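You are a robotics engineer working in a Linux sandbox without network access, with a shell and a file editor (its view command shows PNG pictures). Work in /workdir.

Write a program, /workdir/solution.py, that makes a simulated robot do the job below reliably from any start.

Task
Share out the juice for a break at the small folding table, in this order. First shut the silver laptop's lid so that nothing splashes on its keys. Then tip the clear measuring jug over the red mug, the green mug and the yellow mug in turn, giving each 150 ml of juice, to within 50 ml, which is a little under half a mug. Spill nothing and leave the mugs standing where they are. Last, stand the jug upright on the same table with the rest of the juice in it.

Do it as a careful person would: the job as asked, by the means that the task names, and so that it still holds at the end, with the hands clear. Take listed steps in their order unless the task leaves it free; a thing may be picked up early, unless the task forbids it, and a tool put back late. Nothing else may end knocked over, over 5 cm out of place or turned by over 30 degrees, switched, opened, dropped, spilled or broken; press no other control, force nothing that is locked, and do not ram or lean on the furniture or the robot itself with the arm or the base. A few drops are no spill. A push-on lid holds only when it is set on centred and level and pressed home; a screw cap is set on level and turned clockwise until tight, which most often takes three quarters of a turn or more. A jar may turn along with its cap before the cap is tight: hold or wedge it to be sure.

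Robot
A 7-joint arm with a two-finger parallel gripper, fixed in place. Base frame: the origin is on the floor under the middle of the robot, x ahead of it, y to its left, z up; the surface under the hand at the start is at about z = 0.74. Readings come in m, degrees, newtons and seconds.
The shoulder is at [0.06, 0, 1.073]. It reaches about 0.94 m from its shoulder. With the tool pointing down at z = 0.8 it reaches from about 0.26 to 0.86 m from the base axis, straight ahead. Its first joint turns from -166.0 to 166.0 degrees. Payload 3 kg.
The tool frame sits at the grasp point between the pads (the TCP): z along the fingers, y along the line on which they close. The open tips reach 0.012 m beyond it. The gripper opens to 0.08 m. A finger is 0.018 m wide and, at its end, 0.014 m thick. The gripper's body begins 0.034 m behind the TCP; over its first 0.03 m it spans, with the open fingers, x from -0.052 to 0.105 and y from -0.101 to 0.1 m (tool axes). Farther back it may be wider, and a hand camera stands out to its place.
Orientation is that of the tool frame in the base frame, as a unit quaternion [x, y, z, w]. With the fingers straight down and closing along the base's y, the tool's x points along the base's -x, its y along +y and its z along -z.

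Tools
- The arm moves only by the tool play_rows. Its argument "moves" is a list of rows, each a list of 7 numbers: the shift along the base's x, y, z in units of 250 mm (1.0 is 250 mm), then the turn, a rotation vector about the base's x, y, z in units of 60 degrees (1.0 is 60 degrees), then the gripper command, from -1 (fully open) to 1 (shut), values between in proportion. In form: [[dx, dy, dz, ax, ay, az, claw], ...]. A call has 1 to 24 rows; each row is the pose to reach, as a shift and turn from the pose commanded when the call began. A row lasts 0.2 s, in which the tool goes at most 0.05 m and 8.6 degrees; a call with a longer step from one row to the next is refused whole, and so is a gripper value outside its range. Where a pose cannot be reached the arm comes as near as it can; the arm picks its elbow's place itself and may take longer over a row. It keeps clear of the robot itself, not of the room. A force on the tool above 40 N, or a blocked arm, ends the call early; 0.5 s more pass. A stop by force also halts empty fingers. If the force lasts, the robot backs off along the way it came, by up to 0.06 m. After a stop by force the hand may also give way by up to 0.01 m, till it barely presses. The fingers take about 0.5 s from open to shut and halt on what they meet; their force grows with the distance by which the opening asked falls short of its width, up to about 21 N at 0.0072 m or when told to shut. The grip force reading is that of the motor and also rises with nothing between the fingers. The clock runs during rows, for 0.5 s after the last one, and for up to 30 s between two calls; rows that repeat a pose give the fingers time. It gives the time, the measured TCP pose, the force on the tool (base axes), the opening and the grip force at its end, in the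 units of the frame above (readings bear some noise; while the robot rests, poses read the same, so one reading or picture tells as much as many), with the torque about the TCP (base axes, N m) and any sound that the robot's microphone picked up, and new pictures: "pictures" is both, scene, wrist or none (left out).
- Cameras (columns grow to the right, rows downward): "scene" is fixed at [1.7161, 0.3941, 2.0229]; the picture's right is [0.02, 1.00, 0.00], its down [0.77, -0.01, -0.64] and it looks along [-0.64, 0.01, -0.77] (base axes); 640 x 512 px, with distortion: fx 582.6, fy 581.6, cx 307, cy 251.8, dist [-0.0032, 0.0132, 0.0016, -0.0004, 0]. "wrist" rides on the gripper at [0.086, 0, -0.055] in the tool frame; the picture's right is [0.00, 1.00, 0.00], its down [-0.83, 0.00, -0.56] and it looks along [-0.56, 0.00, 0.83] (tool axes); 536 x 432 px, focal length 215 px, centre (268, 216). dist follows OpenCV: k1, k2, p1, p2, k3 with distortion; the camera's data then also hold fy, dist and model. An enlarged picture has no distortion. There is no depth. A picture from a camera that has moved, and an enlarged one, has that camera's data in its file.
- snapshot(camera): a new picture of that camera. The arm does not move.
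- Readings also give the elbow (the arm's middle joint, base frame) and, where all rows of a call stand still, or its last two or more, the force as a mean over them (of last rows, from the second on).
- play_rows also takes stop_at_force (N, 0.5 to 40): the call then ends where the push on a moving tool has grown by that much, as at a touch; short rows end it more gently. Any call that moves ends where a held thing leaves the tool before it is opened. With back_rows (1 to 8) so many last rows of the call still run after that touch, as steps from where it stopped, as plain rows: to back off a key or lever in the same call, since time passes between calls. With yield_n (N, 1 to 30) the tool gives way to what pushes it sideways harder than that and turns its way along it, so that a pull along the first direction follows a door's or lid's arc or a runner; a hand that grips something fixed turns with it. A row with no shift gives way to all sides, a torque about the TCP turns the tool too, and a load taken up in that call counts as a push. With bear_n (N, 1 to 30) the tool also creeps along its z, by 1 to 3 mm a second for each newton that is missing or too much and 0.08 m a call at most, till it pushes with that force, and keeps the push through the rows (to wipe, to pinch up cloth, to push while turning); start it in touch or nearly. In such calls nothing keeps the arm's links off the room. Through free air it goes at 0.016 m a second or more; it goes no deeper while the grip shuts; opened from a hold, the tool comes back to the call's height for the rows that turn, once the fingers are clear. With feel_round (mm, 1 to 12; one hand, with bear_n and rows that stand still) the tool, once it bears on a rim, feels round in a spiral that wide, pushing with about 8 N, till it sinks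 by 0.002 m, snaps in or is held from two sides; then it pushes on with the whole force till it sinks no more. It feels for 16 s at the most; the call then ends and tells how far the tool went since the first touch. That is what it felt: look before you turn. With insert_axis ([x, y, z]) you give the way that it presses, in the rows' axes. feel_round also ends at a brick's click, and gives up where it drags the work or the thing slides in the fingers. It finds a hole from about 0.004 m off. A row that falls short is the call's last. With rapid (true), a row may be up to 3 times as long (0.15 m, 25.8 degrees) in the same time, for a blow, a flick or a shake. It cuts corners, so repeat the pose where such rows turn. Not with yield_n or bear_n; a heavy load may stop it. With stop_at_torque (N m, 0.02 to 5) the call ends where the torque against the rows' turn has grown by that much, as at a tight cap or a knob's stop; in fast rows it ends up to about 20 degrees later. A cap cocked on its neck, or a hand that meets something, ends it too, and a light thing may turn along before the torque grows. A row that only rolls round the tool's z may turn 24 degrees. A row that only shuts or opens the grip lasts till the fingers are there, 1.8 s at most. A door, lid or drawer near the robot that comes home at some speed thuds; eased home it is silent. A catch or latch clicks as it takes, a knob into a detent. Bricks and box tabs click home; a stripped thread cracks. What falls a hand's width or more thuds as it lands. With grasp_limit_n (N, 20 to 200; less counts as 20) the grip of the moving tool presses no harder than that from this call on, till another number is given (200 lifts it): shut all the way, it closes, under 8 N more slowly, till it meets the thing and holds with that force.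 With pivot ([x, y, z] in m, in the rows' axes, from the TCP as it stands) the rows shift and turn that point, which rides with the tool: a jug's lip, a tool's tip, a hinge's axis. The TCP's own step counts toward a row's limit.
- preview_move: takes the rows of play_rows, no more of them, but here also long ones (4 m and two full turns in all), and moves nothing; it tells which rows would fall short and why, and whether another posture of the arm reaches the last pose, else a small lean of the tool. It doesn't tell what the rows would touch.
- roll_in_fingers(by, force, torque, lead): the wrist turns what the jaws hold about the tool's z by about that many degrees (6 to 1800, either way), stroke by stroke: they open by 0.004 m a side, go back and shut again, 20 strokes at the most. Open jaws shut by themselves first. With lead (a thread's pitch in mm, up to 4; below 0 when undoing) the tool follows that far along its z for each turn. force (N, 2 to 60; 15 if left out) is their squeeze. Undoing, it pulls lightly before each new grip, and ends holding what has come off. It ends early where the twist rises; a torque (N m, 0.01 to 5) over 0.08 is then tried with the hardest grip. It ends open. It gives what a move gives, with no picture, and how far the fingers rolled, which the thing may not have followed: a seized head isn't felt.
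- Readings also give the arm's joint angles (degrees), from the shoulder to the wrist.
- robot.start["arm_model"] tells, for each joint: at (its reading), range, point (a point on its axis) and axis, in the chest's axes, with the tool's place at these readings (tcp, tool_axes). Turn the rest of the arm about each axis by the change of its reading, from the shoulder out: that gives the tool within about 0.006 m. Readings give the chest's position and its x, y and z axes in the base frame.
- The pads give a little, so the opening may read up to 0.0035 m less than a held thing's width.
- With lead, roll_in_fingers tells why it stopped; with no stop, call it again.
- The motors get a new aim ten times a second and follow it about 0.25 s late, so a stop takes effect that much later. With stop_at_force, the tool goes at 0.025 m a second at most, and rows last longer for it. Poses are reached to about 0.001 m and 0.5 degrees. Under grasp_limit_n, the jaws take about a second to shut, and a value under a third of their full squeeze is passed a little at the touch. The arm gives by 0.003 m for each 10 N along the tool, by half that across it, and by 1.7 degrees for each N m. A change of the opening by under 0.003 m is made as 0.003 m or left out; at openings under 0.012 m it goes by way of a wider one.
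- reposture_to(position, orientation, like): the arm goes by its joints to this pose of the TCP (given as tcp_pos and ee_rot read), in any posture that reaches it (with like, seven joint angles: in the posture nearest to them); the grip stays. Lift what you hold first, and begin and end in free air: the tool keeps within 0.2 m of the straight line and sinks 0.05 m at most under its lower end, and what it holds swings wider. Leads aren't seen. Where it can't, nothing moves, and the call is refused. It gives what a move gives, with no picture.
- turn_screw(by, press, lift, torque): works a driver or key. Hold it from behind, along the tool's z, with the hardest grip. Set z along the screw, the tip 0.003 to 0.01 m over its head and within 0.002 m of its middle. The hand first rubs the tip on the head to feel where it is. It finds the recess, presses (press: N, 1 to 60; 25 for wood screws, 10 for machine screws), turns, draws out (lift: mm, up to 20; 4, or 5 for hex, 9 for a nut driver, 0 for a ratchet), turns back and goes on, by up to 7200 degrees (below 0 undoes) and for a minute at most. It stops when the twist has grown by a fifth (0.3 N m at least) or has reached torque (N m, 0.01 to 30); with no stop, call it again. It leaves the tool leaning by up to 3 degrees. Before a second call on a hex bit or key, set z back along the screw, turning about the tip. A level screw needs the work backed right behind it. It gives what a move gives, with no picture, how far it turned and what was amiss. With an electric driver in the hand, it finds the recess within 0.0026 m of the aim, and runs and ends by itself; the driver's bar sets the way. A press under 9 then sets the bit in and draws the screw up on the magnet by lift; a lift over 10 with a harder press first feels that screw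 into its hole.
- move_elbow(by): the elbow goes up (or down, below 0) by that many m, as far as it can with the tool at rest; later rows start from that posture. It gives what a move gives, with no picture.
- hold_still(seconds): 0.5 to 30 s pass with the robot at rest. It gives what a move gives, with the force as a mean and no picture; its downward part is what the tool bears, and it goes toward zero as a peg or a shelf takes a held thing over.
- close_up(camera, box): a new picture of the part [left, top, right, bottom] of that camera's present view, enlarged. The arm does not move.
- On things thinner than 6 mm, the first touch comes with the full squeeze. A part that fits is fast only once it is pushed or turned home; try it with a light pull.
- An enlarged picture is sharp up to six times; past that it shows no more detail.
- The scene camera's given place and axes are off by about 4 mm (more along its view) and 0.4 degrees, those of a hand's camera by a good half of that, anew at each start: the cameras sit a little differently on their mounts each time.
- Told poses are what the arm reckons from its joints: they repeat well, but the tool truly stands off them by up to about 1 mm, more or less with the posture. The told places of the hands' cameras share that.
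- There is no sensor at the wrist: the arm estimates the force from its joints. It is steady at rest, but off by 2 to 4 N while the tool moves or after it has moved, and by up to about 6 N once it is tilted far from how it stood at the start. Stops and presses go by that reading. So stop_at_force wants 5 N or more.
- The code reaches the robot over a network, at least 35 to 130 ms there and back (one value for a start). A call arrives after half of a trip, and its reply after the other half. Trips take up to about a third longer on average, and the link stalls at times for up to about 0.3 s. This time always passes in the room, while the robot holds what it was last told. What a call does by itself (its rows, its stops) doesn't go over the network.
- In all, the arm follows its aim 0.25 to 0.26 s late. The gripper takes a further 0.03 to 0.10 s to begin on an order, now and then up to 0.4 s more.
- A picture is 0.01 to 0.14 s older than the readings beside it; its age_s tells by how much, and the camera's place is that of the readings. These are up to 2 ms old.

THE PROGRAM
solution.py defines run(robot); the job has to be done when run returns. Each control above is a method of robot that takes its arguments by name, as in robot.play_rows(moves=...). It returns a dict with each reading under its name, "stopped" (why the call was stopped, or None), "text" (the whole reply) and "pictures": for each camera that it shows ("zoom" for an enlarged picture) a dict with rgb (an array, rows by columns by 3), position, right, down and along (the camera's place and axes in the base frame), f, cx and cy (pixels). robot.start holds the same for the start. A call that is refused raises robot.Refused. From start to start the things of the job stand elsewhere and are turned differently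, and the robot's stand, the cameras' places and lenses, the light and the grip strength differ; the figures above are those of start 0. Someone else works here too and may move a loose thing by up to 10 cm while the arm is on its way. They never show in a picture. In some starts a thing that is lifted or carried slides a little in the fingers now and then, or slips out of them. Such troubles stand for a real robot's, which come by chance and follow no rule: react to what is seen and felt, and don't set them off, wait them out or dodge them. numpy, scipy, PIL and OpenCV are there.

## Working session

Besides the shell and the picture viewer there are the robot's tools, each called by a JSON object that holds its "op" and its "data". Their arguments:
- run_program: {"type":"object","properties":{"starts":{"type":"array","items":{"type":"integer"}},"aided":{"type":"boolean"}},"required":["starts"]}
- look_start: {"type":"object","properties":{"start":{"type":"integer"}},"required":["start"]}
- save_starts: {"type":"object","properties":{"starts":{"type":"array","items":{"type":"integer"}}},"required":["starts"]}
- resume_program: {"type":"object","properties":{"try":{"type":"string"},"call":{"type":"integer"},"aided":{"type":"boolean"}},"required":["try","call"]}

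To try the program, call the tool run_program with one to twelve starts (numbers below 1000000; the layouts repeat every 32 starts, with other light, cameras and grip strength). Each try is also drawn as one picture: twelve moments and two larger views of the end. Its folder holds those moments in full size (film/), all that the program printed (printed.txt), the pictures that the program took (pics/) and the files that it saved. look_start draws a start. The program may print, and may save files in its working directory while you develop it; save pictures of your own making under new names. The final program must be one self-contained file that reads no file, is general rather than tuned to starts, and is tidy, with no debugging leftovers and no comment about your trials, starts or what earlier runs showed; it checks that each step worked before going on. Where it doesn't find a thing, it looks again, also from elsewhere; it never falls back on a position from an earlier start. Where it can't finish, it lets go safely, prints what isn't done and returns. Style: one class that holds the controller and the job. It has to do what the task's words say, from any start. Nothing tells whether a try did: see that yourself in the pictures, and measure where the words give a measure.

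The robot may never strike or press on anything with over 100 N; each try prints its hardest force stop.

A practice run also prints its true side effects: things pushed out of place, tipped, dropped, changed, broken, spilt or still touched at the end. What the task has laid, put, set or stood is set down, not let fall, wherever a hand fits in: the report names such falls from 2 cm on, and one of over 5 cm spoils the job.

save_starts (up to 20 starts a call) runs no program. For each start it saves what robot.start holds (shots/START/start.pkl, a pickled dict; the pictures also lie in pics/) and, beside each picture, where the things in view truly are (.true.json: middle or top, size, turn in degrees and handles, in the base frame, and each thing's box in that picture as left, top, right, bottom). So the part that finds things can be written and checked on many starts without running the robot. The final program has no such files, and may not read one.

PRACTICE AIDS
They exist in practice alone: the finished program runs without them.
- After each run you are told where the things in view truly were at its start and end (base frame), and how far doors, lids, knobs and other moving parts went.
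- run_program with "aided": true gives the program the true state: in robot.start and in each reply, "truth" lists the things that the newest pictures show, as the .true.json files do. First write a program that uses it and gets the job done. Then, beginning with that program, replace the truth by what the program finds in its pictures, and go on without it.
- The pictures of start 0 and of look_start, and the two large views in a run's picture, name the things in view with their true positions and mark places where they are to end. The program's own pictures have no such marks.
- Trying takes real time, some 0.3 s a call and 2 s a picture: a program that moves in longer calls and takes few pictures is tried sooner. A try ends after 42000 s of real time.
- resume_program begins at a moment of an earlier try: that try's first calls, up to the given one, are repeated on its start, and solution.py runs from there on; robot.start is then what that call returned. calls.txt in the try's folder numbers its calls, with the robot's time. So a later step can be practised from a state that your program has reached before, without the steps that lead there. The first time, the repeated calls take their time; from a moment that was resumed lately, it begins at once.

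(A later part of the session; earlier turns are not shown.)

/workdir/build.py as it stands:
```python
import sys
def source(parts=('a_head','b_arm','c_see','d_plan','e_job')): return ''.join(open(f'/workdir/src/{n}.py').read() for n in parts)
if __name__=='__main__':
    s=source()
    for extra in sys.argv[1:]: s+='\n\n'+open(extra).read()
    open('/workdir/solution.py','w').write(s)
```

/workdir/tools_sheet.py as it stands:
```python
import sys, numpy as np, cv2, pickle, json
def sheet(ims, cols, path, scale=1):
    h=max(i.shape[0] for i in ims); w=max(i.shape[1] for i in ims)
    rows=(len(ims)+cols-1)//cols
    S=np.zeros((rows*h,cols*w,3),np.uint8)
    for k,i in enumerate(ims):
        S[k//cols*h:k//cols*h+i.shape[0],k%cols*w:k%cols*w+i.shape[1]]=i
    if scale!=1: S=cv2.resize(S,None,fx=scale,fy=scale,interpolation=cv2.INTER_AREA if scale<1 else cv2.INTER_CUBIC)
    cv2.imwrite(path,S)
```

```bash
cd /workdir; cat src/d_plan.py; cat src/e_job.py
```

```text
    # ------------------------------------------------------------------ planning a pour

    def capacity(self, tilt, roll=0.0):
        """What the jug can hold at this tilt, its spout rolled aside by an angle."""
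        up = (turn(Y, -np.radians(tilt)) @ turn(UP, roll))[2, :3]
        azimuth = np.pi + np.linspace(-0.7, 0.7, 57)
        rim = jug_bore(JUG_HEIGHT, azimuth)[:, None] * heading(azimuth) + JUG_HEIGHT * UP
        return 0.008 * np.clip(((rim @ up).min() - self.jug_cells @ up) / 0.002 + 0.5, 0, 1).sum()

    def brim_tilt(self, volume, roll=0.0):
        """The tilt at which this much juice stands level with the lip."""
        tilts = np.arange(86.0, 0, -2)
        return np.interp(volume, [self.capacity(tilt, roll) for tilt in tilts], tilts)

    def tipped(self, hold, lip, way, tilt, roll):
        """Tool poses that put the jug's lip there, tipped towards the bearing way."""
        jug = turn(UP, way + np.pi) @ turn(Y, -np.radians(tilt)) @ turn(UP, roll)
        return shift(lip) @ jug @ shift(-LIP) @ np.linalg.inv(hold)

    def lift_needed(self, hold, poses, mug):
        """How far poses must rise for the jug and the hand to clear everything below them."""
        points = place(poses @ hold, self.jug_skin)
        floor = np.maximum(self.floor(points, 0.012, snug=mug), self.table + LAPTOP_HEIGHT)
        balls = place(poses, HAND[:, :3])
        return np.maximum((floor + 0.011 - points[..., 2]).max(-1),
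                          (self.floor(balls, 0.04) + HAND[:, 3] + 0.01 - balls[..., 2]).max(-1))

    def carry_height(self):
        """The height of the jug's foot when it is carried."""
        return self.table + MUG_HEIGHT + 0.025

    def approach(self, hold, mug, way, roll, ready, peak):
        """Paths from the upright jug to the ready tilt over a mug, and on to the peak tilt.

        Returns the paths and the heights of the lip over the rim while it pours.
        """
        way, roll = way[:, None], roll[:, None]
        rim = self.places[mug] + MUG_HEIGHT * UP
        pouring = self.tipped(hold, rim, way, np.linspace(ready, peak, 4), roll)
        gaps = np.maximum(self.lift_needed(hold, pouring, mug), LEAST_DROP)
        pouring[..., 2, 3] += gaps
        gap = gaps[:, 0]

        # The upright jug hangs from about where the wrist will be, and swings back under it.
        t = np.linspace(0, 1, 13)[:-1]
        tipping = self.tipped(hold, rim, way, ready * ease(t / 0.8), roll)
        wrist = place(tipping[:, [0, -1]], HAND[-1:, :3])[:, :, 0] * [1, 1, 0]
        outward = wrist[:, 1] - self.shoulder
        distance = np.linalg.norm(outward, axis=-1, keepdims=True)
        hover = self.shoulder + unit(outward) * np.clip(distance, 0.42, 0.72) - wrist[:, 0]
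        tipping[..., :3, 3] += hover[:, None] * (1 - ease(t / 0.7))[:, None]
        top = self.carry_height() + JUG_HEIGHT - rim[2]
        lift = gap[:, None] + (top - gap[:, None]) * (1 - ease((t - 0.2) / 0.8))
        lift = np.maximum(lift, self.lift_needed(hold, tipping, None) + 0.004)
        tipping[..., 2, 3] += np.maximum.accumulate(lift[:, ::-1], axis=1)[:, ::-1]
        return np.concatenate([tipping, pouring], 1), gaps

    def pour_options(self, hold, mug, ready, peak):
        """Ways of pouring into a mug: their bearings, rolls, paths, lip heights and costs."""
        way, roll = grid(np.radians(np.arange(0, 360, 15)), np.radians([0, -7, 7, -14, 14])).T
        paths, gaps = self.approach(hold, mug, way, roll, ready, peak + 1)
        drop = gaps[:, 1:].mean(-1)
        cost = 1.5 * (roll / np.radians(7)) ** 2 + 150 * (drop - LEAST_DROP)
        return way, roll, paths, gaps, np.where(drop < 0.07, cost, np.inf)

    def tilts_for(self, juice, amount, roll=0.0):
        """The tilt just short of pouring, and the one that pours this much."""
        return (self.brim_tilt(juice, roll) - READY_MARGIN,
                self.brim_tilt(juice - amount, roll) + self.tilt_bias)

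    def grasp_options(self):
        """Tool poses round the jug's rim and handle, each with the cost of the pours left to do."""
        jug = shift(self.places["jug"]) @ turn(UP, self.jug_handle)
        kept, self.hold = self.hold, None
        grasps, costs = [], []
        for side, lean in itertools.product((1, -1), np.radians([0, -12, 12])):
            palm = PALM_DEPTH * np.cos(lean) - PALM_HALF_WIDTH * abs(np.sin(lean))
            grasp = (shift([GRIP_RADIUS, 0, JUG_HEIGHT + 0.004 - palm])
                     @ hand_down(side * np.pi / 2) @ turn(Y, lean))
            self.hold = self.sagged(np.linalg.inv(grasp))
            cost, juice = 2.5 * (lean != 0), self.juice
            for mug in (mug for mug in MUGS if self.served[mug] < TOP_UP_BELOW):
                paths, _, own = self.pour_options(self.hold, mug, *self.tilts_for(juice, SERVING))[2:]
                own += self.strain(paths, self.posture_for(paths[:, 0])) + self.trespass(paths)
                cost += min(own.min(), 100)
                juice -= SERVING
            grasps.append(jug @ grasp)
            costs.append(cost)
        self.hold = kept
        return np.array(grasps), np.array(costs)

    @staticmethod
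    def sagged(hold):
        """The hold as it is to be expected once the jug hangs from the fingers."""
        pivot = np.linalg.inv(hold)[:3, 3]
        return hold @ shift(pivot) @ turn(Y, -GRIP_SAG) @ shift(-pivot)

    # ------------------------------------------------------------------ finding things

    def middle(self):
        """The middle of the things found so far, on the table."""
        return np.r_[np.median(list(self.places.values()), 0)[:2], self.table]

    def overview(self, side=0.0):
        """Pictures of the table from the hand, high above it, and from the room."""
        self.look_at(self.middle(), 0.2, 0.52, 0.2, side)
        return [self.snapshot("wrist"), self.snapshot("scene")]

    def survey(self):
        """Find the mugs, the jug and the laptop."""
        pics = [self.developed(pic, name) for name, pic in self.robot.start["pictures"].items()]
        for span in (1.0, 0.6):
            for mug in MUGS:
                centre = self.middle() if span < 1 and self.places else self.shoulder
                self.places.update((mug, near) for near in self.spot(mug, pics, centre, span)[:1])
            if not self.places:
                self.places["jug"] = self.on_table[0]
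            if span == 1:
                pics = self.overview()
        self.places["jug"] = next(iter(self.spot("jug", pics, self.middle(), 0.5)), self.middle())
        self.laptop = self.search_laptop(pics, self.middle())[0]
        for mug in MUGS:
            self.find(mug)
        self.table = np.median([foot[2] for foot in self.on_table[1:]])
        for foot in self.places.values():
            foot[2] = self.table

    def find(self, thing):
        """Measure a mug or the jug where it was last seen, else look all over the table for it."""
        measure = self.measure_jug if thing == "jug" else lambda near: self.measure_mug(thing, near)
        if thing in self.places and measure(self.places[thing]):
            return
        for side in (0.0, 0.18, -0.18):
            if any(measure(near) for near in self.spot(thing, self.overview(side), self.middle(), 0.6)[:3]):
                return
        raise RuntimeError(f"the {thing if thing == 'jug' else thing + ' mug'} was not found")

    def measure_mug(self, mug, near):
        """Look into a mug that stands at or near a point. Returns whether it was there."""
        for side in (0.0, 0.04, -0.04):
            near = np.r_[near[:2], self.table]
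            if not self.look_at(near, 0.045, 0.3, 0.04, side):
                continue
            pic = self.close_up(near + 0.06 * UP, 0.085)
            foot = self.fit_mug(mug, pic, near)
            if foot is None:
                others = self.spot(mug, [self.snapshot("wrist")], near, 0.15)
                if not len(others):
                    return False
                near = others[0]
                continue
            gaps = self.mug_handle(mug, pic, foot)
            if gaps.any() or np.linalg.norm(foot - self.places.get(mug, 0)) > 0.008:
                self.handle_gaps[mug] = gaps
            self.places[mug] = np.r_[foot[:2], self.table]
            self.on_table.append(foot)
            self.seen_in[mug] = self.mug_content(pic, foot)
            return True
        return False

    def measure_jug(self, near):
        """Look at the jug, at or near a point, from several sides. Returns whether it was there."""
        pics, near = [], np.r_[near[:2], self.table]
        for back, side in ((0.05, 0.08), (0.05, -0.08), (0.12, 0.0), (0.0, 0.0), (0.0, 0.11), (0.0, -0.11)):
            if not self.look_at(near, 0.1, 0.36, back, side):
                continue
            pic = self.close_up(near + 0.08 * UP, 0.13)
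            found = self.fit_juice([pic], near)
            if found is None:
                others = self.spot("jug", [self.snapshot("wrist")], near, 0.15)
                if not len(others):
                    return False
                near, pics = others[0], []
                continue
            pics = [*pics[-2:], pic] if np.linalg.norm(found[0] - near) < 0.008 else [pic]
            near = found[0]
            found = self.fit_juice(pics, near) if len(pics) > 1 else None
            if found:
                self.places["jug"], self.jug_handle, lead = self.fit_jug_handle(pics, found[0])
                self.juice = found[1]
                if lead > 0.05:
                    self.on_table.append(self.places["jug"])
                    return True
        return False

    def find_laptop(self):
        """Measure the laptop from two sides; search anew while it is not where it was thought."""
        for side in (0.0, 0.18, -0.18, 0.0):
            middle = self.laptop_corners(self.laptop[None])[0, 4:].mean(0) * [1, 1, 0] + self.table * UP
            pics = []
            for aside in (0.1, -0.1):
                self.look_at(middle, 0.19, 0.42, 0.22, aside)
                pics.append(self.snapshot("wrist"))
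            guesses = self.laptop + np.random.default_rng(0).normal(size=(80, 4)) * [0.02, 0.02, 0.1, 0.1]
            self.laptop, score = self.refine_laptops(guesses, pics, ((3, 0.008, 20), (1, 0.002, 5), (0, 0.0007, 1)))
            if score > 0.4:
                self.on_table += list(self.laptop_corners(self.laptop[None])[0, 4:])
                return
            self.laptop = self.search_laptop(self.overview(side), self.middle())[0]
        raise RuntimeError("the laptop was not found")

    # ------------------------------------------------------------------ the laptop's lid

    def lid_paths(self):
        """Arcs on which the shut fingers can press the lid down, and their costs."""
        x, y, yaw, angle = self.laptop
        hinge, front, across = np.array([x, y, self.table + HINGE_HEIGHT]), heading(yaw), heading(yaw + np.pi / 2)
        radius, aside, roll, lean = (grid.ravel() for grid in np.meshgrid(
            (0.185, 0.15), (0, -0.05, 0.05, -0.1, 0.1), np.radians(np.arange(-90, 91, 30)), np.radians([0, 14, 28])))
        angles = np.r_[angle + 0.15, np.linspace(angle + 0.15, 0, 8)][:, None]
        tips = (hinge + aside[:, None, None] * across + (LID_FACE + FINGER_TIP) * UP
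                + radius[:, None, None] * (np.cos(angles) * front + np.sin(angles) * UP))
        tips[:, 0, 2] += 0.07
        outward = unit((tips[:, -1] - self.shoulder) * [1, 1, 0])
        paths = shift(tips) @ (turn(np.cross(outward, UP), lean) @ hand_down(bearing(-outward) + roll))[:, None]
        balls = place(paths, HAND[:, :3])
        gap = (balls[..., 2] - HAND[:, 3] - np.maximum(self.floor(balls, 0.055), self.table + 0.03)).min((1, 2))
        cost = self.effort(paths) + 5 * np.abs(aside) + 30 * (0.185 - radius) + 60 * np.maximum(0, 0.03 - gap)
        return paths, np.where(gap > 0.005, cost, np.inf)

    def shut_laptop(self):
        for _ in range(4):
            self.find_laptop()
            if self.laptop[3] < np.radians(3):
                return
            paths, cost = self.lid_paths()
            self.claw = SHUT
            index = self.go_to_best(paths, cost)
            if index is None:
                raise RuntimeError("the laptop's lid is out of reach")
            path = paths[index]
            self.move(path[1])
            stopped = self.glide(path[2:], (0.008, 1.0))
            for _ in range(10):
                before = self.reading["tcp_pos"][2]
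                stopped = stopped or self.play(np.array([shift(-0.004 * UP) @ self.aim] * 2))
                sunk, above = before - self.reading["tcp_pos"][2], self.reading["tcp_pos"][2] - path[-1, 2, 3]
                if stopped or above < -0.008 or (sunk < 0.0008 and above < 0.005):
                    break
            self.move(shift((path[0, 2, 3] - self.aim[2, 3]) * UP) @ self.aim)
            self.claw = OPEN
            self.laptop[3] = 0.0
        raise RuntimeError("the laptop's lid does not stay shut")

    # ------------------------------------------------------------------ holding the jug

    def jug_is_there(self):
        """Whether the hand camera shows the jug standing where it is thought to be."""
        found = self.fit_juice([self.snapshot("wrist")], self.places["jug"])
        return found is not None and np.linalg.norm(found[0] - self.places["jug"]) < 0.006

    def pick_up_jug(self):
        for _ in range(5):
            self.find("jug")
            grasps, cost = self.grasp_options()
            paths = shift(np.outer([0.11, 0.055, 0, 0.125], UP)) @ grasps[:, None]
            self.claw = AJAR
            index = self.go_to_best(paths, cost + self.effort(paths))
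            if index is None:
                raise RuntimeError("the jug's handle is out of reach")
            above, near, grasp, lifted = paths[index]
            if not self.jug_is_there():
                continue
            self.move(near)
            if self.jug_is_there() and not self.glide(grasp, (0.005, 1.0), stop_at_force=8):
                self.grip(SHUT)
                if abs(self.reading["grip_width"] - GRIP_WIDTH) < 0.004:
                    jug = shift(self.places["jug"]) @ turn(UP, self.jug_handle)
                    self.hold = self.sagged(np.linalg.inv(self.measured_pose()) @ jug)
                    self.move(lifted, (0.008, 1.0))
                    self.measure_hold()
                    return
                self.grip(AJAR)
            self.move(above)
        raise RuntimeError("the jug could not be picked up")

    def seen_hold(self, pic):
        """How the jug hangs in the fingers, None if unclear, and how far that is from the last hold."""
        tool = self.measured_pose()
        jug, support = self.fit_held_jug(pic, tool @ self.hold, np.linalg.inv(self.hold)[:3, 3])
        if support < 0.4:
            return None, np.inf
        hold = np.linalg.inv(tool) @ jug
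        return hold, np.linalg.norm(place(hold, self.jug_skin) - place(self.hold, self.jug_skin), axis=-1).max()

    def measure_hold(self):
        """Measure how the upright jug hangs. Returns the juice seen in it, None if unclear."""
        pic = self.snapshot("wrist")
        hold, slid = self.seen_hold(pic)
        if hold is not None:
            self.hold = hold if slid > 0.005 else between(self.hold, hold, 0.4)
        _, aside, height = np.linalg.inv(self.hold)[:3, 3]
        if (hold is None or abs(aside) > 0.008 or height > JUG_HEIGHT - 0.017
                or abs(self.reading["grip_width"] - GRIP_WIDTH) > 0.004):
            raise RuntimeError("the jug has slid in the fingers")
        found = self.fit_juice([pic], (self.measured_pose() @ self.hold)[:3, 3])
        return found and found[1]

    def stand_jug(self):
        """Set the jug down near where it stood, towards the mugs rather than the table's edge."""
        home = self.places["jug"]
        inward = unit((self.middle() - home) * [1, 1, 0])
        handle, step = grid(np.radians(np.arange(0, 360, 15)), (0.03, 0.015, 0.0, 0.06, 0.1, 0.15)).T
        feet = home + step[:, None] * inward
        jugs = shift(feet) @ turn(UP, handle)
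        heights = np.outer([self.carry_height() - self.table, 0.025, -0.008], UP)
        paths = shift(heights) @ (jugs @ np.linalg.inv(self.hold))[:, None]
        skin = place(jugs, self.jug_skin)
        free = ((self.floor(skin, 0.015) == self.table) & ~self.over_laptop(skin, 0.015)).all(-1)
        index = self.go_to_best(paths, np.where(free, self.effort(paths) + 40 * np.abs(step - 0.03), np.inf))
        if index is None:
            raise RuntimeError("no place for the jug is in reach")
        above, near, down = paths[index]
        self.move(near, (0.012, 1.0))
        for force in (6, 10):
            self.glide(down, (0.003, 1.0), stop_at_force=force)
            if (self.measured_pose() @ self.hold)[2, 3] < self.table + 0.004:
                break
        self.grip(AJAR)
        self.places["jug"], self.jug_handle, self.hold = feet[index], handle[index], None
        self.move(above, (0.012, 1.0))

    def put_jug_back(self):
        if self.hold is not None:
            for mug in self.moved_mugs():
                self.find(mug)
            self.stand_jug()
        if not self.jug_is_there():
            self.find("jug")

    # ------------------------------------------------------------------ pouring

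    def pour(self, mug, amount):
        """Tip about this much into a mug, unless a mug or the hold has shifted on the way there."""
        ready, peak = self.tilts_for(self.juice, amount)
        way, roll, paths, gaps, cost = self.pour_options(self.hold, mug, ready, peak)
        index = self.go_to_best(paths, cost + self.effort(paths))
        if index is None:
            raise RuntimeError(f"the {mug} mug is out of reach")
        way_in = paths[index, :-3]
        top = self.tilts_for(self.juice, amount, roll[index])[1]
        tilts = ready + (top - ready) * POUR_PROFILE
        gap = np.interp(tilts, np.linspace(ready, peak + 1, 4), gaps[index])
        rows = self.tipped(self.hold, self.places[mug] + (MUG_HEIGHT + gap[:, None]) * UP,
                           way[index], tilts, roll[index])
        if not (self.glide(way_in[1:]) or self.seen_hold(self.snapshot("wrist"))[1] > 0.02
                or self.moved_mugs()):
            self.last_pour = amount, top, roll[index]
            if not self.play(rows):
                self.play(rows[[-1] * 3])
        reached = np.linalg.norm(way_in - self.aim, axis=(1, 2)).argmin()
        self.move(way_in[reached::-1])

    def take_stock(self, mug):
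        """Judge the last pour by its aim, by the rise in the mug and by the fall in the jug."""
        self.find(mug)
        in_jug, in_mug = self.measure_hold(), self.seen_in[mug]
        if self.last_pour:
            aim, tilt, roll = self.last_pour
            seen = [] if in_mug is None else [in_mug - self.served[mug]]
            seen += [] if in_jug is None else [self.juice - in_jug]
            if not seen:
                raise RuntimeError(f"the juice in the {mug} mug cannot be measured")
            given = np.median([aim, seen[0], seen[-1]])
            self.served[mug] += given
            self.juice -= given
        if in_jug is not None and abs(in_jug - self.juice) < 60:
            self.juice = in_jug
        if self.last_pour:
            self.tilt_bias += 0.4 * (tilt - self.brim_tilt(self.juice, roll) - self.tilt_bias)
            self.last_pour = None

    def serve(self, mug):
        if self.hold is None:
            self.pick_up_jug()
        for _ in range(7):
            for other in self.moved_mugs() - {mug}:
                self.find(other)
            self.take_stock(mug)
            if self.served[mug] >= TOP_UP_BELOW:
                return
            self.pour(mug, SERVING - self.served[mug])
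        raise RuntimeError(f"the {mug} mug could not be filled")

    # ------------------------------------------------------------------ the whole job

    def recover(self):
        """Rise clear of the table, and set the jug down if it is still held."""
        self.play(np.array([self.aim] * 2))
        if self.reading["grip_width"] < 0.006:
            self.hold = None
        elif self.hold is None:
            self.grip(OPEN if self.claw == OPEN else AJAR)
        self.move(shift(max(self.table + 0.24 - self.aim[2, 3], 0.01) * UP) @ self.aim)
        if self.hold is not None:
            self.stand_jug()
        self.grip(OPEN)

    def attempt(self, step, *arguments):
        """Try a step of the job a few times. Returns whether it was done."""
        for _ in range(4):
            for action in (lambda: step(*arguments), self.recover):
                try:
                    action()
                    if action != self.recover:
                        return True
                except (RuntimeError, self.robot.Refused) as trouble:
                    print(f"Trouble: {trouble}.")
        return False

    def run(self):
        steps = [("find the things on the table", self.survey), ("shut the laptop", self.shut_laptop),
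                 *[(f"fill the {mug} mug", self.serve, mug) for mug in MUGS],
                 ("stand the jug on the table", self.put_jug_back)]
        while steps and self.attempt(*steps[0][1:]):
            steps.pop(0)
        for mug, amount in self.served.items():
            note = "" if abs(amount - SERVING) <= TOLERANCE else ", which is not what was asked"
            print(f"The {mug} mug holds about {amount:.0f} ml{note}.")
        print("Not done: " + "; ".join(step[0] for step in steps) if steps else "All steps are done.")


def run(robot):
    JuiceRound(robot).run()
```

```bash
cd /workdir; cat exp1.py; cat t_plan.py; cat t4.py; ls runs; ls runs/015_start10; cat runs/015_start10/log.txt | head -70
```

```text
PHI=np.radians(6); DUR=75
def run(robot):
    import pickle
    J=JuiceRound(robot); pr=robot.play_rows; data=[]
    class W:
        Refused=robot.Refused; start=robot.start; preview_move=staticmethod(robot.preview_move); snapshot=staticmethod(robot.snapshot)
        @staticmethod
        def play_rows(**k):
            o=pr(**k)
            if o['stopped']: print('STOP',o['clock'],o['stopped'][:70],o['tcp_pos'],o['wrist_force'])
            return o
    J.robot=W
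    def truth(o): return next((t for t in o.get('truth',[]) if t['name']=='measuring jug'),None)
    t=truth(robot.start); J.move(shift(max(0,1.05-J.aim[2,3])*UP)@J.aim)
    if t is None: t=truth(robot.snapshot(camera='scene'))
    for attempt in range(4):
        t=truth(J.reading) or t
        a=np.radians(t['yaw']); foot=np.r_[t['centre'][:2],.74]-.015*heading(a); J.places['jug']=foot
        J.on_table+=[foot+.3*X,foot+.3*Y,foot-.3*Y]
        jug=shift(foot)@turn(UP,a); G=[]
        for side in(1,-1):
            G.append(jug@shift([.0545,0,.1185])@turn(Y,PHI)@shift([.0245,0,-.006])@hand_down(side*np.pi/2))
        paths=shift(np.outer([0.11,0.055,0,0.05],UP))@np.array(G)[:,None]; J.claw=AJAR
        k=J.go_to_best(paths,J.effort(paths)); above,near,grasp,lifted=paths[k]
        J.move(near); t2=truth(J.reading)
        if t2 and np.linalg.norm(np.array(t2['centre'])-t['centre'])>.004: print('MOVED',t['centre'],t2['centre'],J.reading['clock']); J.move(above); continue
        if J.glide(grasp,(.005,1.),stop_at_force=8): print('short by',(J.reading['tcp_pos']-grasp[:3,3]).round(4))
        F0=np.array(J.reading['wrist_force'])
        rows=np.array(J.rows_for(np.array([J.aim]*10))); rows[:,6]=1-np.array([.066,.060,.056,.052,.048,.044,.044,0,0,0])/.04
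        J.reading=W.play_rows(moves=rows.tolist()); J.claw=SHUT; print('closed',J.reading['clock'],J.reading['grip_width'],(J.reading['wrist_force']-F0).round(1).tolist())
        if not J.glide(lifted,(.008,1.)): break
        print('lost; jug',truth(J.reading)); J.glide(above); J.grip(AJAR)
    J.hold=np.linalg.inv(grasp)@jug; last=[None]
    def note(tag,force=False):
        s=robot.snapshot(camera='wrist'); o=J.reading; t=truth(s)
        if t is None: return True
        F=J.measured_pose()@J.hold; Fi=np.linalg.inv(F)
        c,h=place(Fi,np.array([t['centre'],t['handles'][0]]))*1e3; v=np.r_[c,h]
        data.append(dict(pic=s['pictures']['wrist'],tool=J.measured_pose(),truth=t,hold=J.hold,w=o['grip_width']))
        line=f"{tag} t={o['clock']:.1f} c={(c-[15,0,72.5]).round(0).tolist()} h={(h-[95,0,80]).round(0).tolist()} yaw={np.degrees(wrap(np.radians(t['yaw'])-bearing(F[:3,0]))):.0f} sag={t['tilt']-np.degrees(np.arccos(min(1,F[2,2]))):.1f} w={o['grip_width']} g={o['grasp_force']}"
        if force or last[0] is None or np.abs(v-last[0]).max()>3: print(line); last[0]=v
        return o['grip_width']>.045 and not o['stopped'] and h[2]>80-21
    ok=note('lift',True); t0=J.reading['clock']; n=0; rng=np.random.default_rng(0)
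    base=shift(.075*UP)@J.aim; J.glide(base,(.01,1.)); inw=unit((J.shoulder+.55*heading(bearing(foot-J.shoulder)-.35)-foot)*[1,1,0])
    while ok and J.reading['clock']-t0<DUR:
        n+=1; g=shift(rng.uniform(0,.15)*inw)@base@J.hold@shift([0,0,.1])@turn(UP,rng.uniform(-.5,.5))@turn(Y,-np.radians(28)*(n%2))@shift([0,0,-.1])@np.linalg.inv(J.hold)
        if not J.reachable(g[None]): continue
        J.glide(g); ok=note('tilt' if n%2 else 'move',n<2)
    note('end',True); pickle.dump(dict(start={k:v for k,v in robot.start.items()},data=data),open('hold.pkl','wb'))
    if J.reading['grip_width']>.01:
        J.glide(base); J.glide(shift(-.06*UP)@base); J.glide(shift(-.135*UP)@base,(.004,1.),stop_at_force=6); J.grip(AJAR); J.glide(base)
import pickle, json, time, sys
import build; src=build.source()
exec(src)
class R: pass
def setup(s):
    r=R(); r.start=pickle.load(open(f'shots/{s}/start.pkl','rb')); J=JuiceRound(r)
    T=json.load(open(f'shots/{s}/pics/000_scene.true.json'))['things']; names=iter(MUGS)
    for t in T:
        if t['name'] in('mug','measuring jug'):
            n='jug' if t['name']!='mug' else next(names); a=np.radians(t['yaw'])
            J.places[n]=np.r_[t['centre'][:2],.74]-(.015 if n=='jug' else .019)*heading(a)
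            if n=='jug': J.jug_handle=a
            else: J.handle_gaps[n]=np.abs(wrap(bearing(ROUND)-a))
        if t['name']=='laptop lid':
            d=np.array(t['handles'][0])-t['pivot']; J.laptop=np.r_[t['pivot'][:2],bearing(d),0]
            for sg in(1,-1): J.on_table.append(np.array(t['pivot'])+sg*.155*np.array(t['axis']))
    J.juice=650; return J
if __name__=='__main__':
  for s in map(int,sys.argv[1:]) if sys.argv[1:] else range(32):
    J=setup(s); t0=time.time(); G,c=J.grasp_options(); t1=time.time()-t0
    paths=np.stack([shift(.1*UP)@G,G,shift(.125*UP)@G],1); e=J.effort(paths); k=(c+e).argmin()
    jug=shift(J.places['jug'])@turn(UP,J.jug_handle); J.hold=J.sagged(np.linalg.inv(G[k])@jug); o=''; v=650
    best=[]; J.go_to_best=lambda p,c:(best.append((c.min(),np.isfinite(c).sum())),None)[1]
    for m in MUGS:
        way,roll,P,gap,own=J.pour_options(J.hold,m,*J.tilts_for(v,150)); v-=150; own=own+J.strain(P,J.posture_for(P[:,0]))+J.trespass(P); i=own.argmin()
        J.look_at(J.places[m],.045,.3,.04)
        o+=f' | {np.hypot(*(J.places[m]-J.shoulder)[:2]):.2f} r{np.degrees(roll[i]):.0f} g{gap[i,1:].mean()*1e3:.0f} c{own[i]:.1f} n{np.isfinite(own).sum()} L{best[-1][0]+9.6:.1f}'
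    try: J.stand_jug()
    except RuntimeError: pass
    print(s,k,o,f'stand {best[-1][0]:.1f} {best[-1][1]}',f'{t1:.0f}s')
from t_plan import *
from lib import load_pic
from tools_sheet import sheet
import glob
def pic(J,run,n):
    calls=[int(l.split()[0]) for l in open(f'runs/{run}/calls.txt') if l.split()[-1] in('snapshot','close_up')]
    b=sorted(f for f in glob.glob(f'runs/{run}/pics/*.png') if '/000_' not in f)[calls.index(n)][:-4]
    return J.developed(load_pic(b),'scene' if b.endswith('scene') else 'wrist')
def bgr(p): return np.clip(p['colour'][...,::-1]*255,0,255).astype('u1').copy()
def dots(im,px,c=(255,0,0)):
    for u,v in px.reshape(-1,2):
        if abs(u)<2000 and abs(v)<2000: cv2.circle(im,(int(round(u)),int(round(v))),0,c,-1)
    return im
if __name__=='__main__':
    J=setup(0); ims=[]
    for n in (38,41,57,129,134,138):
        p=pic(J,'010_start0',n); im=bgr(p)
        if n<130: dots(im,project(p,J.juice_body(shift(J.places['jug']),.08)))
        m=J.colour_mask(p,'juice'); c=np.clip(J.colourfulness(p,'juice'),0,1)
        ims+=[im,(np.dstack([c,c,np.maximum(c,m)])*255).astype('u1')]
    sheet(ims,4,'v/a.png',.85)
def tool(J,p):
    h=J.hand_camera; T=np.eye(4); T[:3,:3]=Rotation.from_matrix(camera_axes(p).T@np.linalg.inv(camera_axes(h).T)).as_matrix(); T[:3,3]=p['position']-T[:3,:3]@h['position']; return T
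003_start0
003_start1
003_start5
004_start1
005_start0
006_start0
007_start0
008_start0
009_start0
010_start0
011_start0
011_start1
012_start10
012_start2
012_start26
012_start31
013_start10
013_start2
013_start3
013_start31
013_start4
013_start5
013_start6
013_start7
014_start10
014_start31
014_start5
014_start7
015_start10
015_start11
015_start12
015_start31
015_start6
015_start7
015_start8
015_start9
calls.txt
film
film.png
hold.pkl
pics
printed.txt
solution.pycat: runs/015_start10/log.txt: No such file or directory
```

```bash
cd /workdir; cat runs/012_start26/log.txt | cut -c1-230
```

```text
real start Wed Dec 30 14:43:34 2026
mount [ 0.0005 -0.0014  0.0004] gains {'scene': array([0.93518519, 0.98058252, 1.09782609]), 'wrist': array([0.96339114, 0.98619329, 1.05485232])}
[4 5.9] refine_laptops(arr(200, 4), (pic, pic), ((2, 0.0060, 30), (1, 0.0020, 1))) -> ([0.5977, -0.7957, 3.0759, 0.648], 0.7711) ERR [9.7, 11.3] yaw 0.0 angle 37.1/37.5 (3.6s)
[7 17.9] fit_mug(red, pic, [0.6519, -0.488, 0.74]) -> [0.6384, -0.506, 0.7412] (0.1s)
[7 17.9] mug_content(pic, [0.6384, -0.506, 0.7412]) -> 0.0000 (0.0s)
[7 17.9] measure_mug(red, [0.6519, -0.488, 0.74]) -> True ERR red [-0.2, -1.9, 0.0] handlegap 0 n2 (0.1s)
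[10 21.1] fit_mug(green, pic, [0.2679, -0.608, 0.74]) -> [0.2588, -0.6107, 0.7409] (0.1s)
[10 21.1] mug_content(pic, [0.2588, -0.6107, 0.7409]) -> 0.0000 (0.0s)
[10 21.1] measure_mug(green, [0.2679, -0.608, 0.74]) -> True ERR green [-1.3, -1.6, 0.0] handlegap 0 n2 (0.1s)
[13 24.3] fit_mug(yellow, pic, [0.4039, -0.328, 0.74]) -> [0.4006, -0.3512, 0.7402] (0.1s)
[13 24.3] mug_content(pic, [0.4006, -0.3512, 0.7402]) -> 0.0000 (0.0s)
[13 24.3] measure_mug(yellow, [0.4039, -0.328, 0.74]) -> True ERR yellow [-0.5, -1.4, 0.0] handlegap 0 n2 (0.1s)
[13 24.3] survey() -> None table 0.7409 ERR jug [12.6, 5.8, 0.9] handle -99.0 (9.5s)
[19 30.6] refine_laptops(arr(80, 4), (pic, pic), ((3, 0.0080, 20), (1, 0.0020, 5), (0, 0.0007, 1))) -> ([0.5851, -0.8075, 3.0696, 0.6589], 0.7696) ERR [-2.9, -0.5] yaw -0.3 angle 37.8/37.5 (3.9s)
[32 52.0] refine_laptops(arr(80, 4), (pic, pic), ((3, 0.0080, 20), (1, 0.0020, 5), (0, 0.0007, 1))) -> ([0.5887, -0.8092, 3.078, 0.0017], 0.8089) ERR [0.7, -2.2] yaw 0.1 angle 0.1/-0.0 (4.3s)
[32 52.0] shut_laptop() -> None (8.4s)
[35 60.8] fit_juice((pic), [0.6159, -0.292, 0.7409]) -> ([0.6037, -0.3056, 0.7409], 528.6701) (0.0s)
[38 63.9] fit_juice((pic), [0.6037, -0.3056, 0.7409]) -> ([0.6043, -0.2975, 0.7409], 588.1649) (0.0s)
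[41 66.0] fit_juice((pic), [0.6043, -0.2975, 0.7409]) -> ([0.6058, -0.3009, 0.7409], 567.5266) (0.0s)
[41 66.0] fit_juice((pic, pic), [0.6058, -0.3009, 0.7409]) -> ([0.6035, -0.2986, 0.7409], 608.9801) (0.1s)
[41 66.0] fit_jug_handle((pic, pic), [0.6035, -0.2986, 0.7409]) -> ([0.6025, -0.2985, 0.7409], 1.7106, 0.1512) (3.4s)
[41 66.0] measure_jug([0.6159, -0.292, 0.7409]) -> True ERR jug [-0.8, -0.6, 0.9] handle -1.0 juice 608.9800508459887 (3.8s)
[44 76.2] fit_juice((pic), [0.6025, -0.2985, 0.7409]) -> ([0.6054, -0.3009, 0.7409], 575.4222) (0.0s)
[44 76.2] jug_is_there() -> True juice 609 (0.0s)
[46 77.4] fit_juice((pic), [0.6025, -0.2985, 0.7409]) -> ([0.6082, -0.2993, 0.7409], 597.5544) (0.0s)
[46 77.4] jug_is_there() -> True juice 609 (0.0s)
[48 82.1] grip(1.0000) -> None w 0.0483 F [0.3, -1.2, 2.0] (0.0s)
[50 85.9] fit_held_jug(pic, arr(4, 4), [0.0803, 0.0, 0.1158]) -> (arr(4, 4), 0.6056) tcp_in_jug [78.3, 1.0, 117.5] up_in_jug [3.53, 0.01] centre_err [0.5, -0.6, 0.2] true tilt 3 yawerr -0.0 (2.3s)
[50 85.9] seen_hold(pic) -> (arr(4, 4), 0.0037) tilt seen 3.53 planned 3.19 arm 3.19 lip [0.2, 2.4, -2.4] (2.3s)
[50 85.9] fit_juice((pic), [0.602, -0.2907, 0.8601]) -> ([0.6027, -0.2924, 0.8601], 611.0069) (0.0s)
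[50 85.9] measure_hold() -> 611.0069 tcp_in_jug [79.5, 0.4, 116.5] up_in_jug [3.32, -0.14] centre_err [0.3, -2.1, 1.3] true tilt 3 yawerr 0.1 w 0.0478 (2.4s)
[50 85.9] pick_up_jug() -> None (10.7s)
[51 85.9] moved_mugs() -> set() (0.0s)
[54 92.7] fit_mug(red, pic, [0.6384, -0.506, 0.7409]) -> [0.6394, -0.5048, 0.7413] (0.1s)
[54 92.7] mug_content(pic, [0.6394, -0.5048, 0.7413]) -> 0.0000 (0.0s)
[54 92.7] measure_mug(red, [0.6384, -0.506, 0.7409]) -> True ERR red [0.8, -0.6, 0.9] handlegap 0 n4 (0.2s)
[55 92.7] fit_held_jug(pic, arr(4, 4), [0.0795, 0.0004, 0.1165]) -> (arr(4, 4), 0.6453) tcp_in_jug [79.1, 0.2, 116.7] up_in_jug [0.45, -0.65] centre_err [-0.5, -1.4, 1.0] true tilt 0 yawerr 0.5 (2.5s)
[55 92.7] seen_hold(pic) -> (arr(4, 4), 0.0023) tilt seen 0.79 planned 0.00 arm 0.28 lip [1.0, 0.1, -2.0] (2.5s)
[55 92.7] fit_juice((pic), [0.4839, -0.6122, 0.8597]) -> ([0.4839, -0.6132, 0.8597], 602.8039) (0.0s)
[55 92.7] measure_hold() -> 602.8039 tcp_in_jug [79.3, 0.3, 116.6] up_in_jug [0.29, -0.38] centre_err [-1.1, -1.4, 1.3] true tilt 0 yawerr 0.2 w 0.0478 (2.5s)
[55 92.7] take_stock(red) -> None served {'red': 0.0, 'green': 0.0, 'yellow': 0.0} juice 603 bias 5.00 (2.7s)
[60 109.2] fit_held_jug(pic, arr(4, 4), [0.0793, 0.0003, 0.1166]) -> (arr(4, 4), 0.6894) tcp_in_jug [77.0, 1.5, 117.9] up_in_jug [36.05, 0.15] centre_err [-2.3, -0.4, 0.7] true tilt 39 yawerr 0.8 (2.4s)
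[60 109.2] seen_hold(pic) -> (arr(4, 4), 0.0044) tilt seen 38.99 planned 39.07 arm 38.65 lip [-4.0, -0.4, 0.6] (2.4s)
[61 109.2] moved_mugs() -> set() (0.1s)
  tilted 62 117.2 39 [-1.4, -2.3, -7.4] 0.0478
[64 121.5] pour(red, 150.0000) -> None (150.0, np.float64(56.59463098844435), np.float64(0.0)) juice 603 bias 5.00 real 14:52:36 (3.0s)
[65 121.5] moved_mugs() -> set() (0.1s)
[69 131.3] fit_mug(red, pic, [0.6394, -0.5048, 0.7409]) -> [0.6396, -0.5048, 0.7408] (0.1s)
[69 131.3] mug_content(pic, [0.6396, -0.5048, 0.7408]) -> 145.9995 (0.0s)
[69 131.3] measure_mug(red, [0.6394, -0.5048, 0.7409]) -> True ERR red [1.0, -0.6, 0.9] handlegap 0 n3 (0.2s)
[70 131.3] fit_held_jug(pic, arr(4, 4), [0.0793, 0.0003, 0.1166]) -> (arr(4, 4), 0.6705) tcp_in_jug [78.7, 1.5, 117.8] up_in_jug [0.41, 0.53] centre_err [0.1, -0.8, 0.4] true tilt 0 yawerr -0.4 (2.5s)
[70 131.3] seen_hold(pic) -> (arr(4, 4), 0.0029) tilt seen 0.66 planned 0.00 arm 0.08 lip [0.5, 0.9, -2.6] (2.5s)
[70 131.3] fit_juice((pic), [0.5159, -0.6469, 0.86]) -> ([0.5172, -0.6459, 0.86], 458.2319) (0.0s)
[70 131.3] measure_hold() -> 458.2319 tcp_in_jug [79.1, 0.8, 117.1] up_in_jug [0.12, 0.23] centre_err [-0.4, -1.2, 1.5] true tilt 0 yawerr -0.2 w 0.0478 (2.5s)
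[70 131.3] take_stock(red) -> None served {'red': np.float64(145.9994924296146), 'green': 0.0, 'yellow': 0.0} juice 458 bias 5.09 (2.7s)
[70 131.3] serve(red) -> None (19.2s)
[71 131.3] moved_mugs() -> set() (0.0s)
[74 138.3] fit_mug(green, pic, [0.2588, -0.6107, 0.7409]) -> [0.2587, -0.6079, 0.7401] (0.1s)
[74 138.3] mug_content(pic, [0.2587, -0.6079, 0.7401]) -> 0.0000 (0.0s)
[74 138.3] measure_mug(green, [0.2588, -0.6107, 0.7409]) -> True ERR green [-1.4, 1.1, 0.9] handlegap 0 n3 (0.2s)
[75 138.3] fit_held_jug(pic, arr(4, 4), [0.0791, 0.0008, 0.1171]) -> (arr(4, 4), 0.6193) tcp_in_jug [77.3, 0.4, 117.0] up_in_jug [-0.33, -0.61] centre_err [0.8, 1.0, 1.0] true tilt 0 yawerr 0.6 (2.3s)
[75 138.3] seen_hold(pic) -> (arr(4, 4), 0.0027) tilt seen 0.69 planned 0.00 arm 0.07 lip [0.3, 2.8, 0.1] (2.3s)
[75 138.3] fit_juice((pic), [0.2741, -0.7976, 0.8603]) -> ([0.2727, -0.7968, 0.8603], 465.3035) (0.0s)
[75 138.3] measure_hold() -> 465.3035 tcp_in_jug [78.4, 0.6, 117.0] up_in_jug [-0.17, -0.23] centre_err [0.8, -0.0, 0.8] true tilt 0 yawerr 0.4 w 0.0478 (2.4s)
[75 138.3] take_stock(green) -> None served {'red': np.float64(145.9994924296146), 'green': 0.0, 'yellow': 0.0} juice 465 bias 5.09 (2.6s)
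[79 146.8] fit_held_jug(pic, arr(4, 4), [0.0784, 0.0006, 0.117]) -> (arr(4, 4), 0.6589) tcp_in_jug [78.5, 2.1, 117.9] up_in_jug [40.35, -0.41] centre_err [3.0, -0.9, -0.1] true tilt 45 yawerr 1.2 (2.2s)
[79 146.8] seen_hold(pic) -> (arr(4, 4), 0.0037) tilt seen 44.77 planned 45.09 arm 44.71 lip [4.1, -0.9, -0.0] (2.2s)
[80 146.8] moved_mugs() -> set() (0.1s)
  tilted 81 154.5 45 [-0.1, -0.4, -5.6] 0.0478
[83 159.0] pour(green, 150.0000) -> None (150.0, np.float64(62.44655645789126), np.float64(0.0)) juice 465 bias 5.09 real 14:57:47 (2.7s)
[84 159.0] moved_mugs() -> set() (0.1s)
[87 161.3] fit_mug(green, pic, [0.2587, -0.6079, 0.7409]) -> [0.2593, -0.6086, 0.7402] (0.1s)
[87 161.3] mug_content(pic, [0.2593, -0.6086, 0.7402]) -> 126.1028 (0.0s)
[87 161.3] measure_mug(green, [0.2587, -0.6079, 0.7409]) -> True ERR green [-0.8, 0.5, 0.9] handlegap 0 n3 (0.2s)
[88 161.3] fit_held_jug(pic, arr(4, 4), [0.0784, 0.0006, 0.117]) -> (arr(4, 4), 0.6646) tcp_in_jug [77.5, 0.6, 117.3] up_in_jug [-0.75, 0.54] centre_err [0.5, 0.3, 0.9] true tilt 0 yawerr -0.1 (2.4s)
[88 161.3] seen_hold(pic) -> (arr(4, 4), 0.0018) tilt seen 0.92 planned 0.00 arm 0.24 lip [-0.0, 1.6, 0.6] (2.4s)
[88 161.3] fit_juice((pic), [0.2722, -0.796, 0.8603]) -> ([0.2714, -0.7954, 0.8603], 317.7278) (0.0s)
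[88 161.3] measure_hold() -> 317.7278 tcp_in_jug [78.0, 0.6, 117.1] up_in_jug [-0.37, 0.34] centre_err [0.6, 0.1, 0.7] true tilt 0 yawerr -0.2 w 0.0478 (2.4s)
[88 161.3] take_stock(green) -> None served {'red': np.float64(145.9994924296146), 'green': np.float64(147.5757150727332), 'yellow': 0.0} juice 318 bias 5.13 (2.6s)
[88 161.3] serve(green) -> None (8.0s)
[89 161.3] moved_mugs() -> set() (0.1s)
[92 168.3] fit_mug(yellow, pic, [0.4006, -0.3512, 0.7409]) -> [0.3994, -0.3488, 0.74] (0.1s)
[92 168.3] mug_content(pic, [0.3994, -0.3488, 0.74]) -> 0.0000 (0.0s)
[92 168.3] measure_mug(yellow, [0.4006, -0.3512, 0.7409]) -> True ERR yellow [-1.7, 1.1, 0.9] handlegap 0 n4 (0.2s)
[93 168.3] fit_held_jug(pic, arr(4, 4), [0.078, 0.0006, 0.1171]) -> (arr(4, 4), 0.6927) tcp_in_jug [77.8, 0.2, 117.6] up_in_jug [0.42, 0.18] centre_err [-0.3, 0.0, 0.4] true tilt 0 yawerr 0.1 (2.1s)
[93 168.3] seen_hold(pic) -> (arr(4, 4), 0.0026) tilt seen 0.46 planned 0.00 arm 0.24 lip [-0.5, 0.3, -1.7] (2.1s)
[93 168.3] fit_juice((pic), [0.5307, -0.5371, 0.8605]) -> ([0.5315, -0.5359, 0.8605], 321.7651) (0.0s)
[93 168.3] measure_hold() -> 321.7651 tcp_in_jug [77.9, 0.4, 117.3] up_in_jug [0.06, -0.03] centre_err [0.2, -0.2, 1.0] true tilt 0 yawerr -0.0 w 0.0478 (2.1s)
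[93 168.3] take_stock(yellow) -> None served {'red': np.float64(145.9994924296146), 'green': np.float64(147.5757150727332), 'yellow': 0.0} juice 322 bias 5.13 (2.3s)
[97 176.7] fit_held_jug(pic, arr(4, 4), [0.0779, 0.0004, 0.1173]) -> (arr(4, 4), 0.6494) tcp_in_jug [78.1, -0.2, 117.0] up_in_jug [44.41, 0.03] centre_err [0.4, -0.7, 0.8] true tilt 51 yawerr 0.2 (2.3s)
[97 176.7] seen_hold(pic) -> (arr(4, 4), 0.0012) tilt seen 50.82 planned 51.07 arm 50.80 lip [-0.6, -0.9, 0.4] (2.3s)
[98 176.7] moved_mugs() -> set() (0.1s)
  tilted 99 184.5 51 [0.0, -1.4, -3.5] 0.0478
[101 189.2] pour(yellow, 150.0000) -> None (150.0, np.float64(69.57092567017169), np.float64(0.0)) juice 322 bias 5.13 real 15:02:48 (2.8s)
[102 189.2] moved_mugs() -> set() (0.1s)
[105 190.8] fit_mug(yellow, pic, [0.3994, -0.3488, 0.7409]) -> [0.401, -0.3489, 0.7393] (0.1s)
[105 190.8] mug_content(pic, [0.401, -0.3489, 0.7393]) -> 123.2728 (0.0s)
[105 190.8] measure_mug(yellow, [0.3994, -0.3488, 0.7409]) -> True ERR yellow [-0.1, 0.9, 0.9] handlegap 0 n3 (0.2s)
[106 190.8] fit_held_jug(pic, arr(4, 4), [0.0779, 0.0004, 0.1173]) -> (arr(4, 4), 0.6880) tcp_in_jug [77.5, 1.4, 117.7] up_in_jug [0.12, -0.45] centre_err [2.7, -0.3, 0.4] true tilt 0 yawerr 1.3 (2.4s)
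[106 190.8] seen_hold(pic) -> (arr(4, 4), 0.0028) tilt seen 0.47 planned 0.00 arm 0.14 lip [1.2, 1.0, -1.2] (2.4s)
[106 190.8] fit_juice((pic), [0.365, -0.5325, 0.8601]) -> ([0.3635, -0.5314, 0.8601], 186.9503) (0.0s)
[106 190.8] measure_hold() -> 186.9503 tcp_in_jug [77.8, 0.8, 117.5] up_in_jug [0.09, -0.25] centre_err [1.7, -0.6, 0.6] true tilt 0 yawerr 1.0 w 0.0478 (2.4s)
[106 190.8] take_stock(yellow) -> None served {'red': np.float64(145.9994924296146), 'green': np.float64(147.5757150727332), 'yellow': np.float64(134.81480965933727)} juice 187 bias 5.47 (2.6s)
[106 190.8] serve(yellow) -> None (7.8s)
[107 190.8] moved_mugs() -> set() (0.1s)
  STOP 111 stopped in row 11: the force on the tool changed by as much as was asked; the commanded pose now lies on the row's line, as far along as the tool got [-1.1, -0.8, -3.9]
[112 202.8] grip(-0.8500) -> None w 0.074 F [-0.6, -0.9, -1.1] (0.0s)
[113 205.5] stand_jug() -> None ERR jug [1.6, 0.7, 0.9] handle 1.0 (0.1s)
[114 205.5] fit_juice((pic), [0.584, -0.3221, 0.7409]) -> ([0.5855, -0.3222, 0.7409], 141.4216) (0.0s)
[114 205.5] jug_is_there() -> True juice 187 (0.1s)
[114 205.5] put_jug_back() -> None (0.2s)
extra red 114
[117 209.6] fit_mug(red, pic, [0.6396, -0.5048, 0.7409]) -> [0.6399, -0.5048, 0.7418] (0.1s)
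[117 209.6] mug_content(pic, [0.6399, -0.5048, 0.7418]) -> 147.9024 (0.0s)
extra green 117
[120 212.9] fit_mug(green, pic, [0.2593, -0.6086, 0.7409]) -> [0.2596, -0.6113, 0.7402] (0.1s)
[120 212.9] mug_content(pic, [0.2596, -0.6113, 0.7402]) -> 122.3302 (0.0s)
extra yellow 120
[123 215.5] fit_mug(yellow, pic, [0.401, -0.3489, 0.7409]) -> [0.4019, -0.3522, 0.7396] (0.1s)
[123 215.5] mug_content(pic, [0.4019, -0.3522, 0.7396]) -> 126.1028 (0.0s)
real 1206.7233891487122 Wed Dec 30 15:03:41 2026
```

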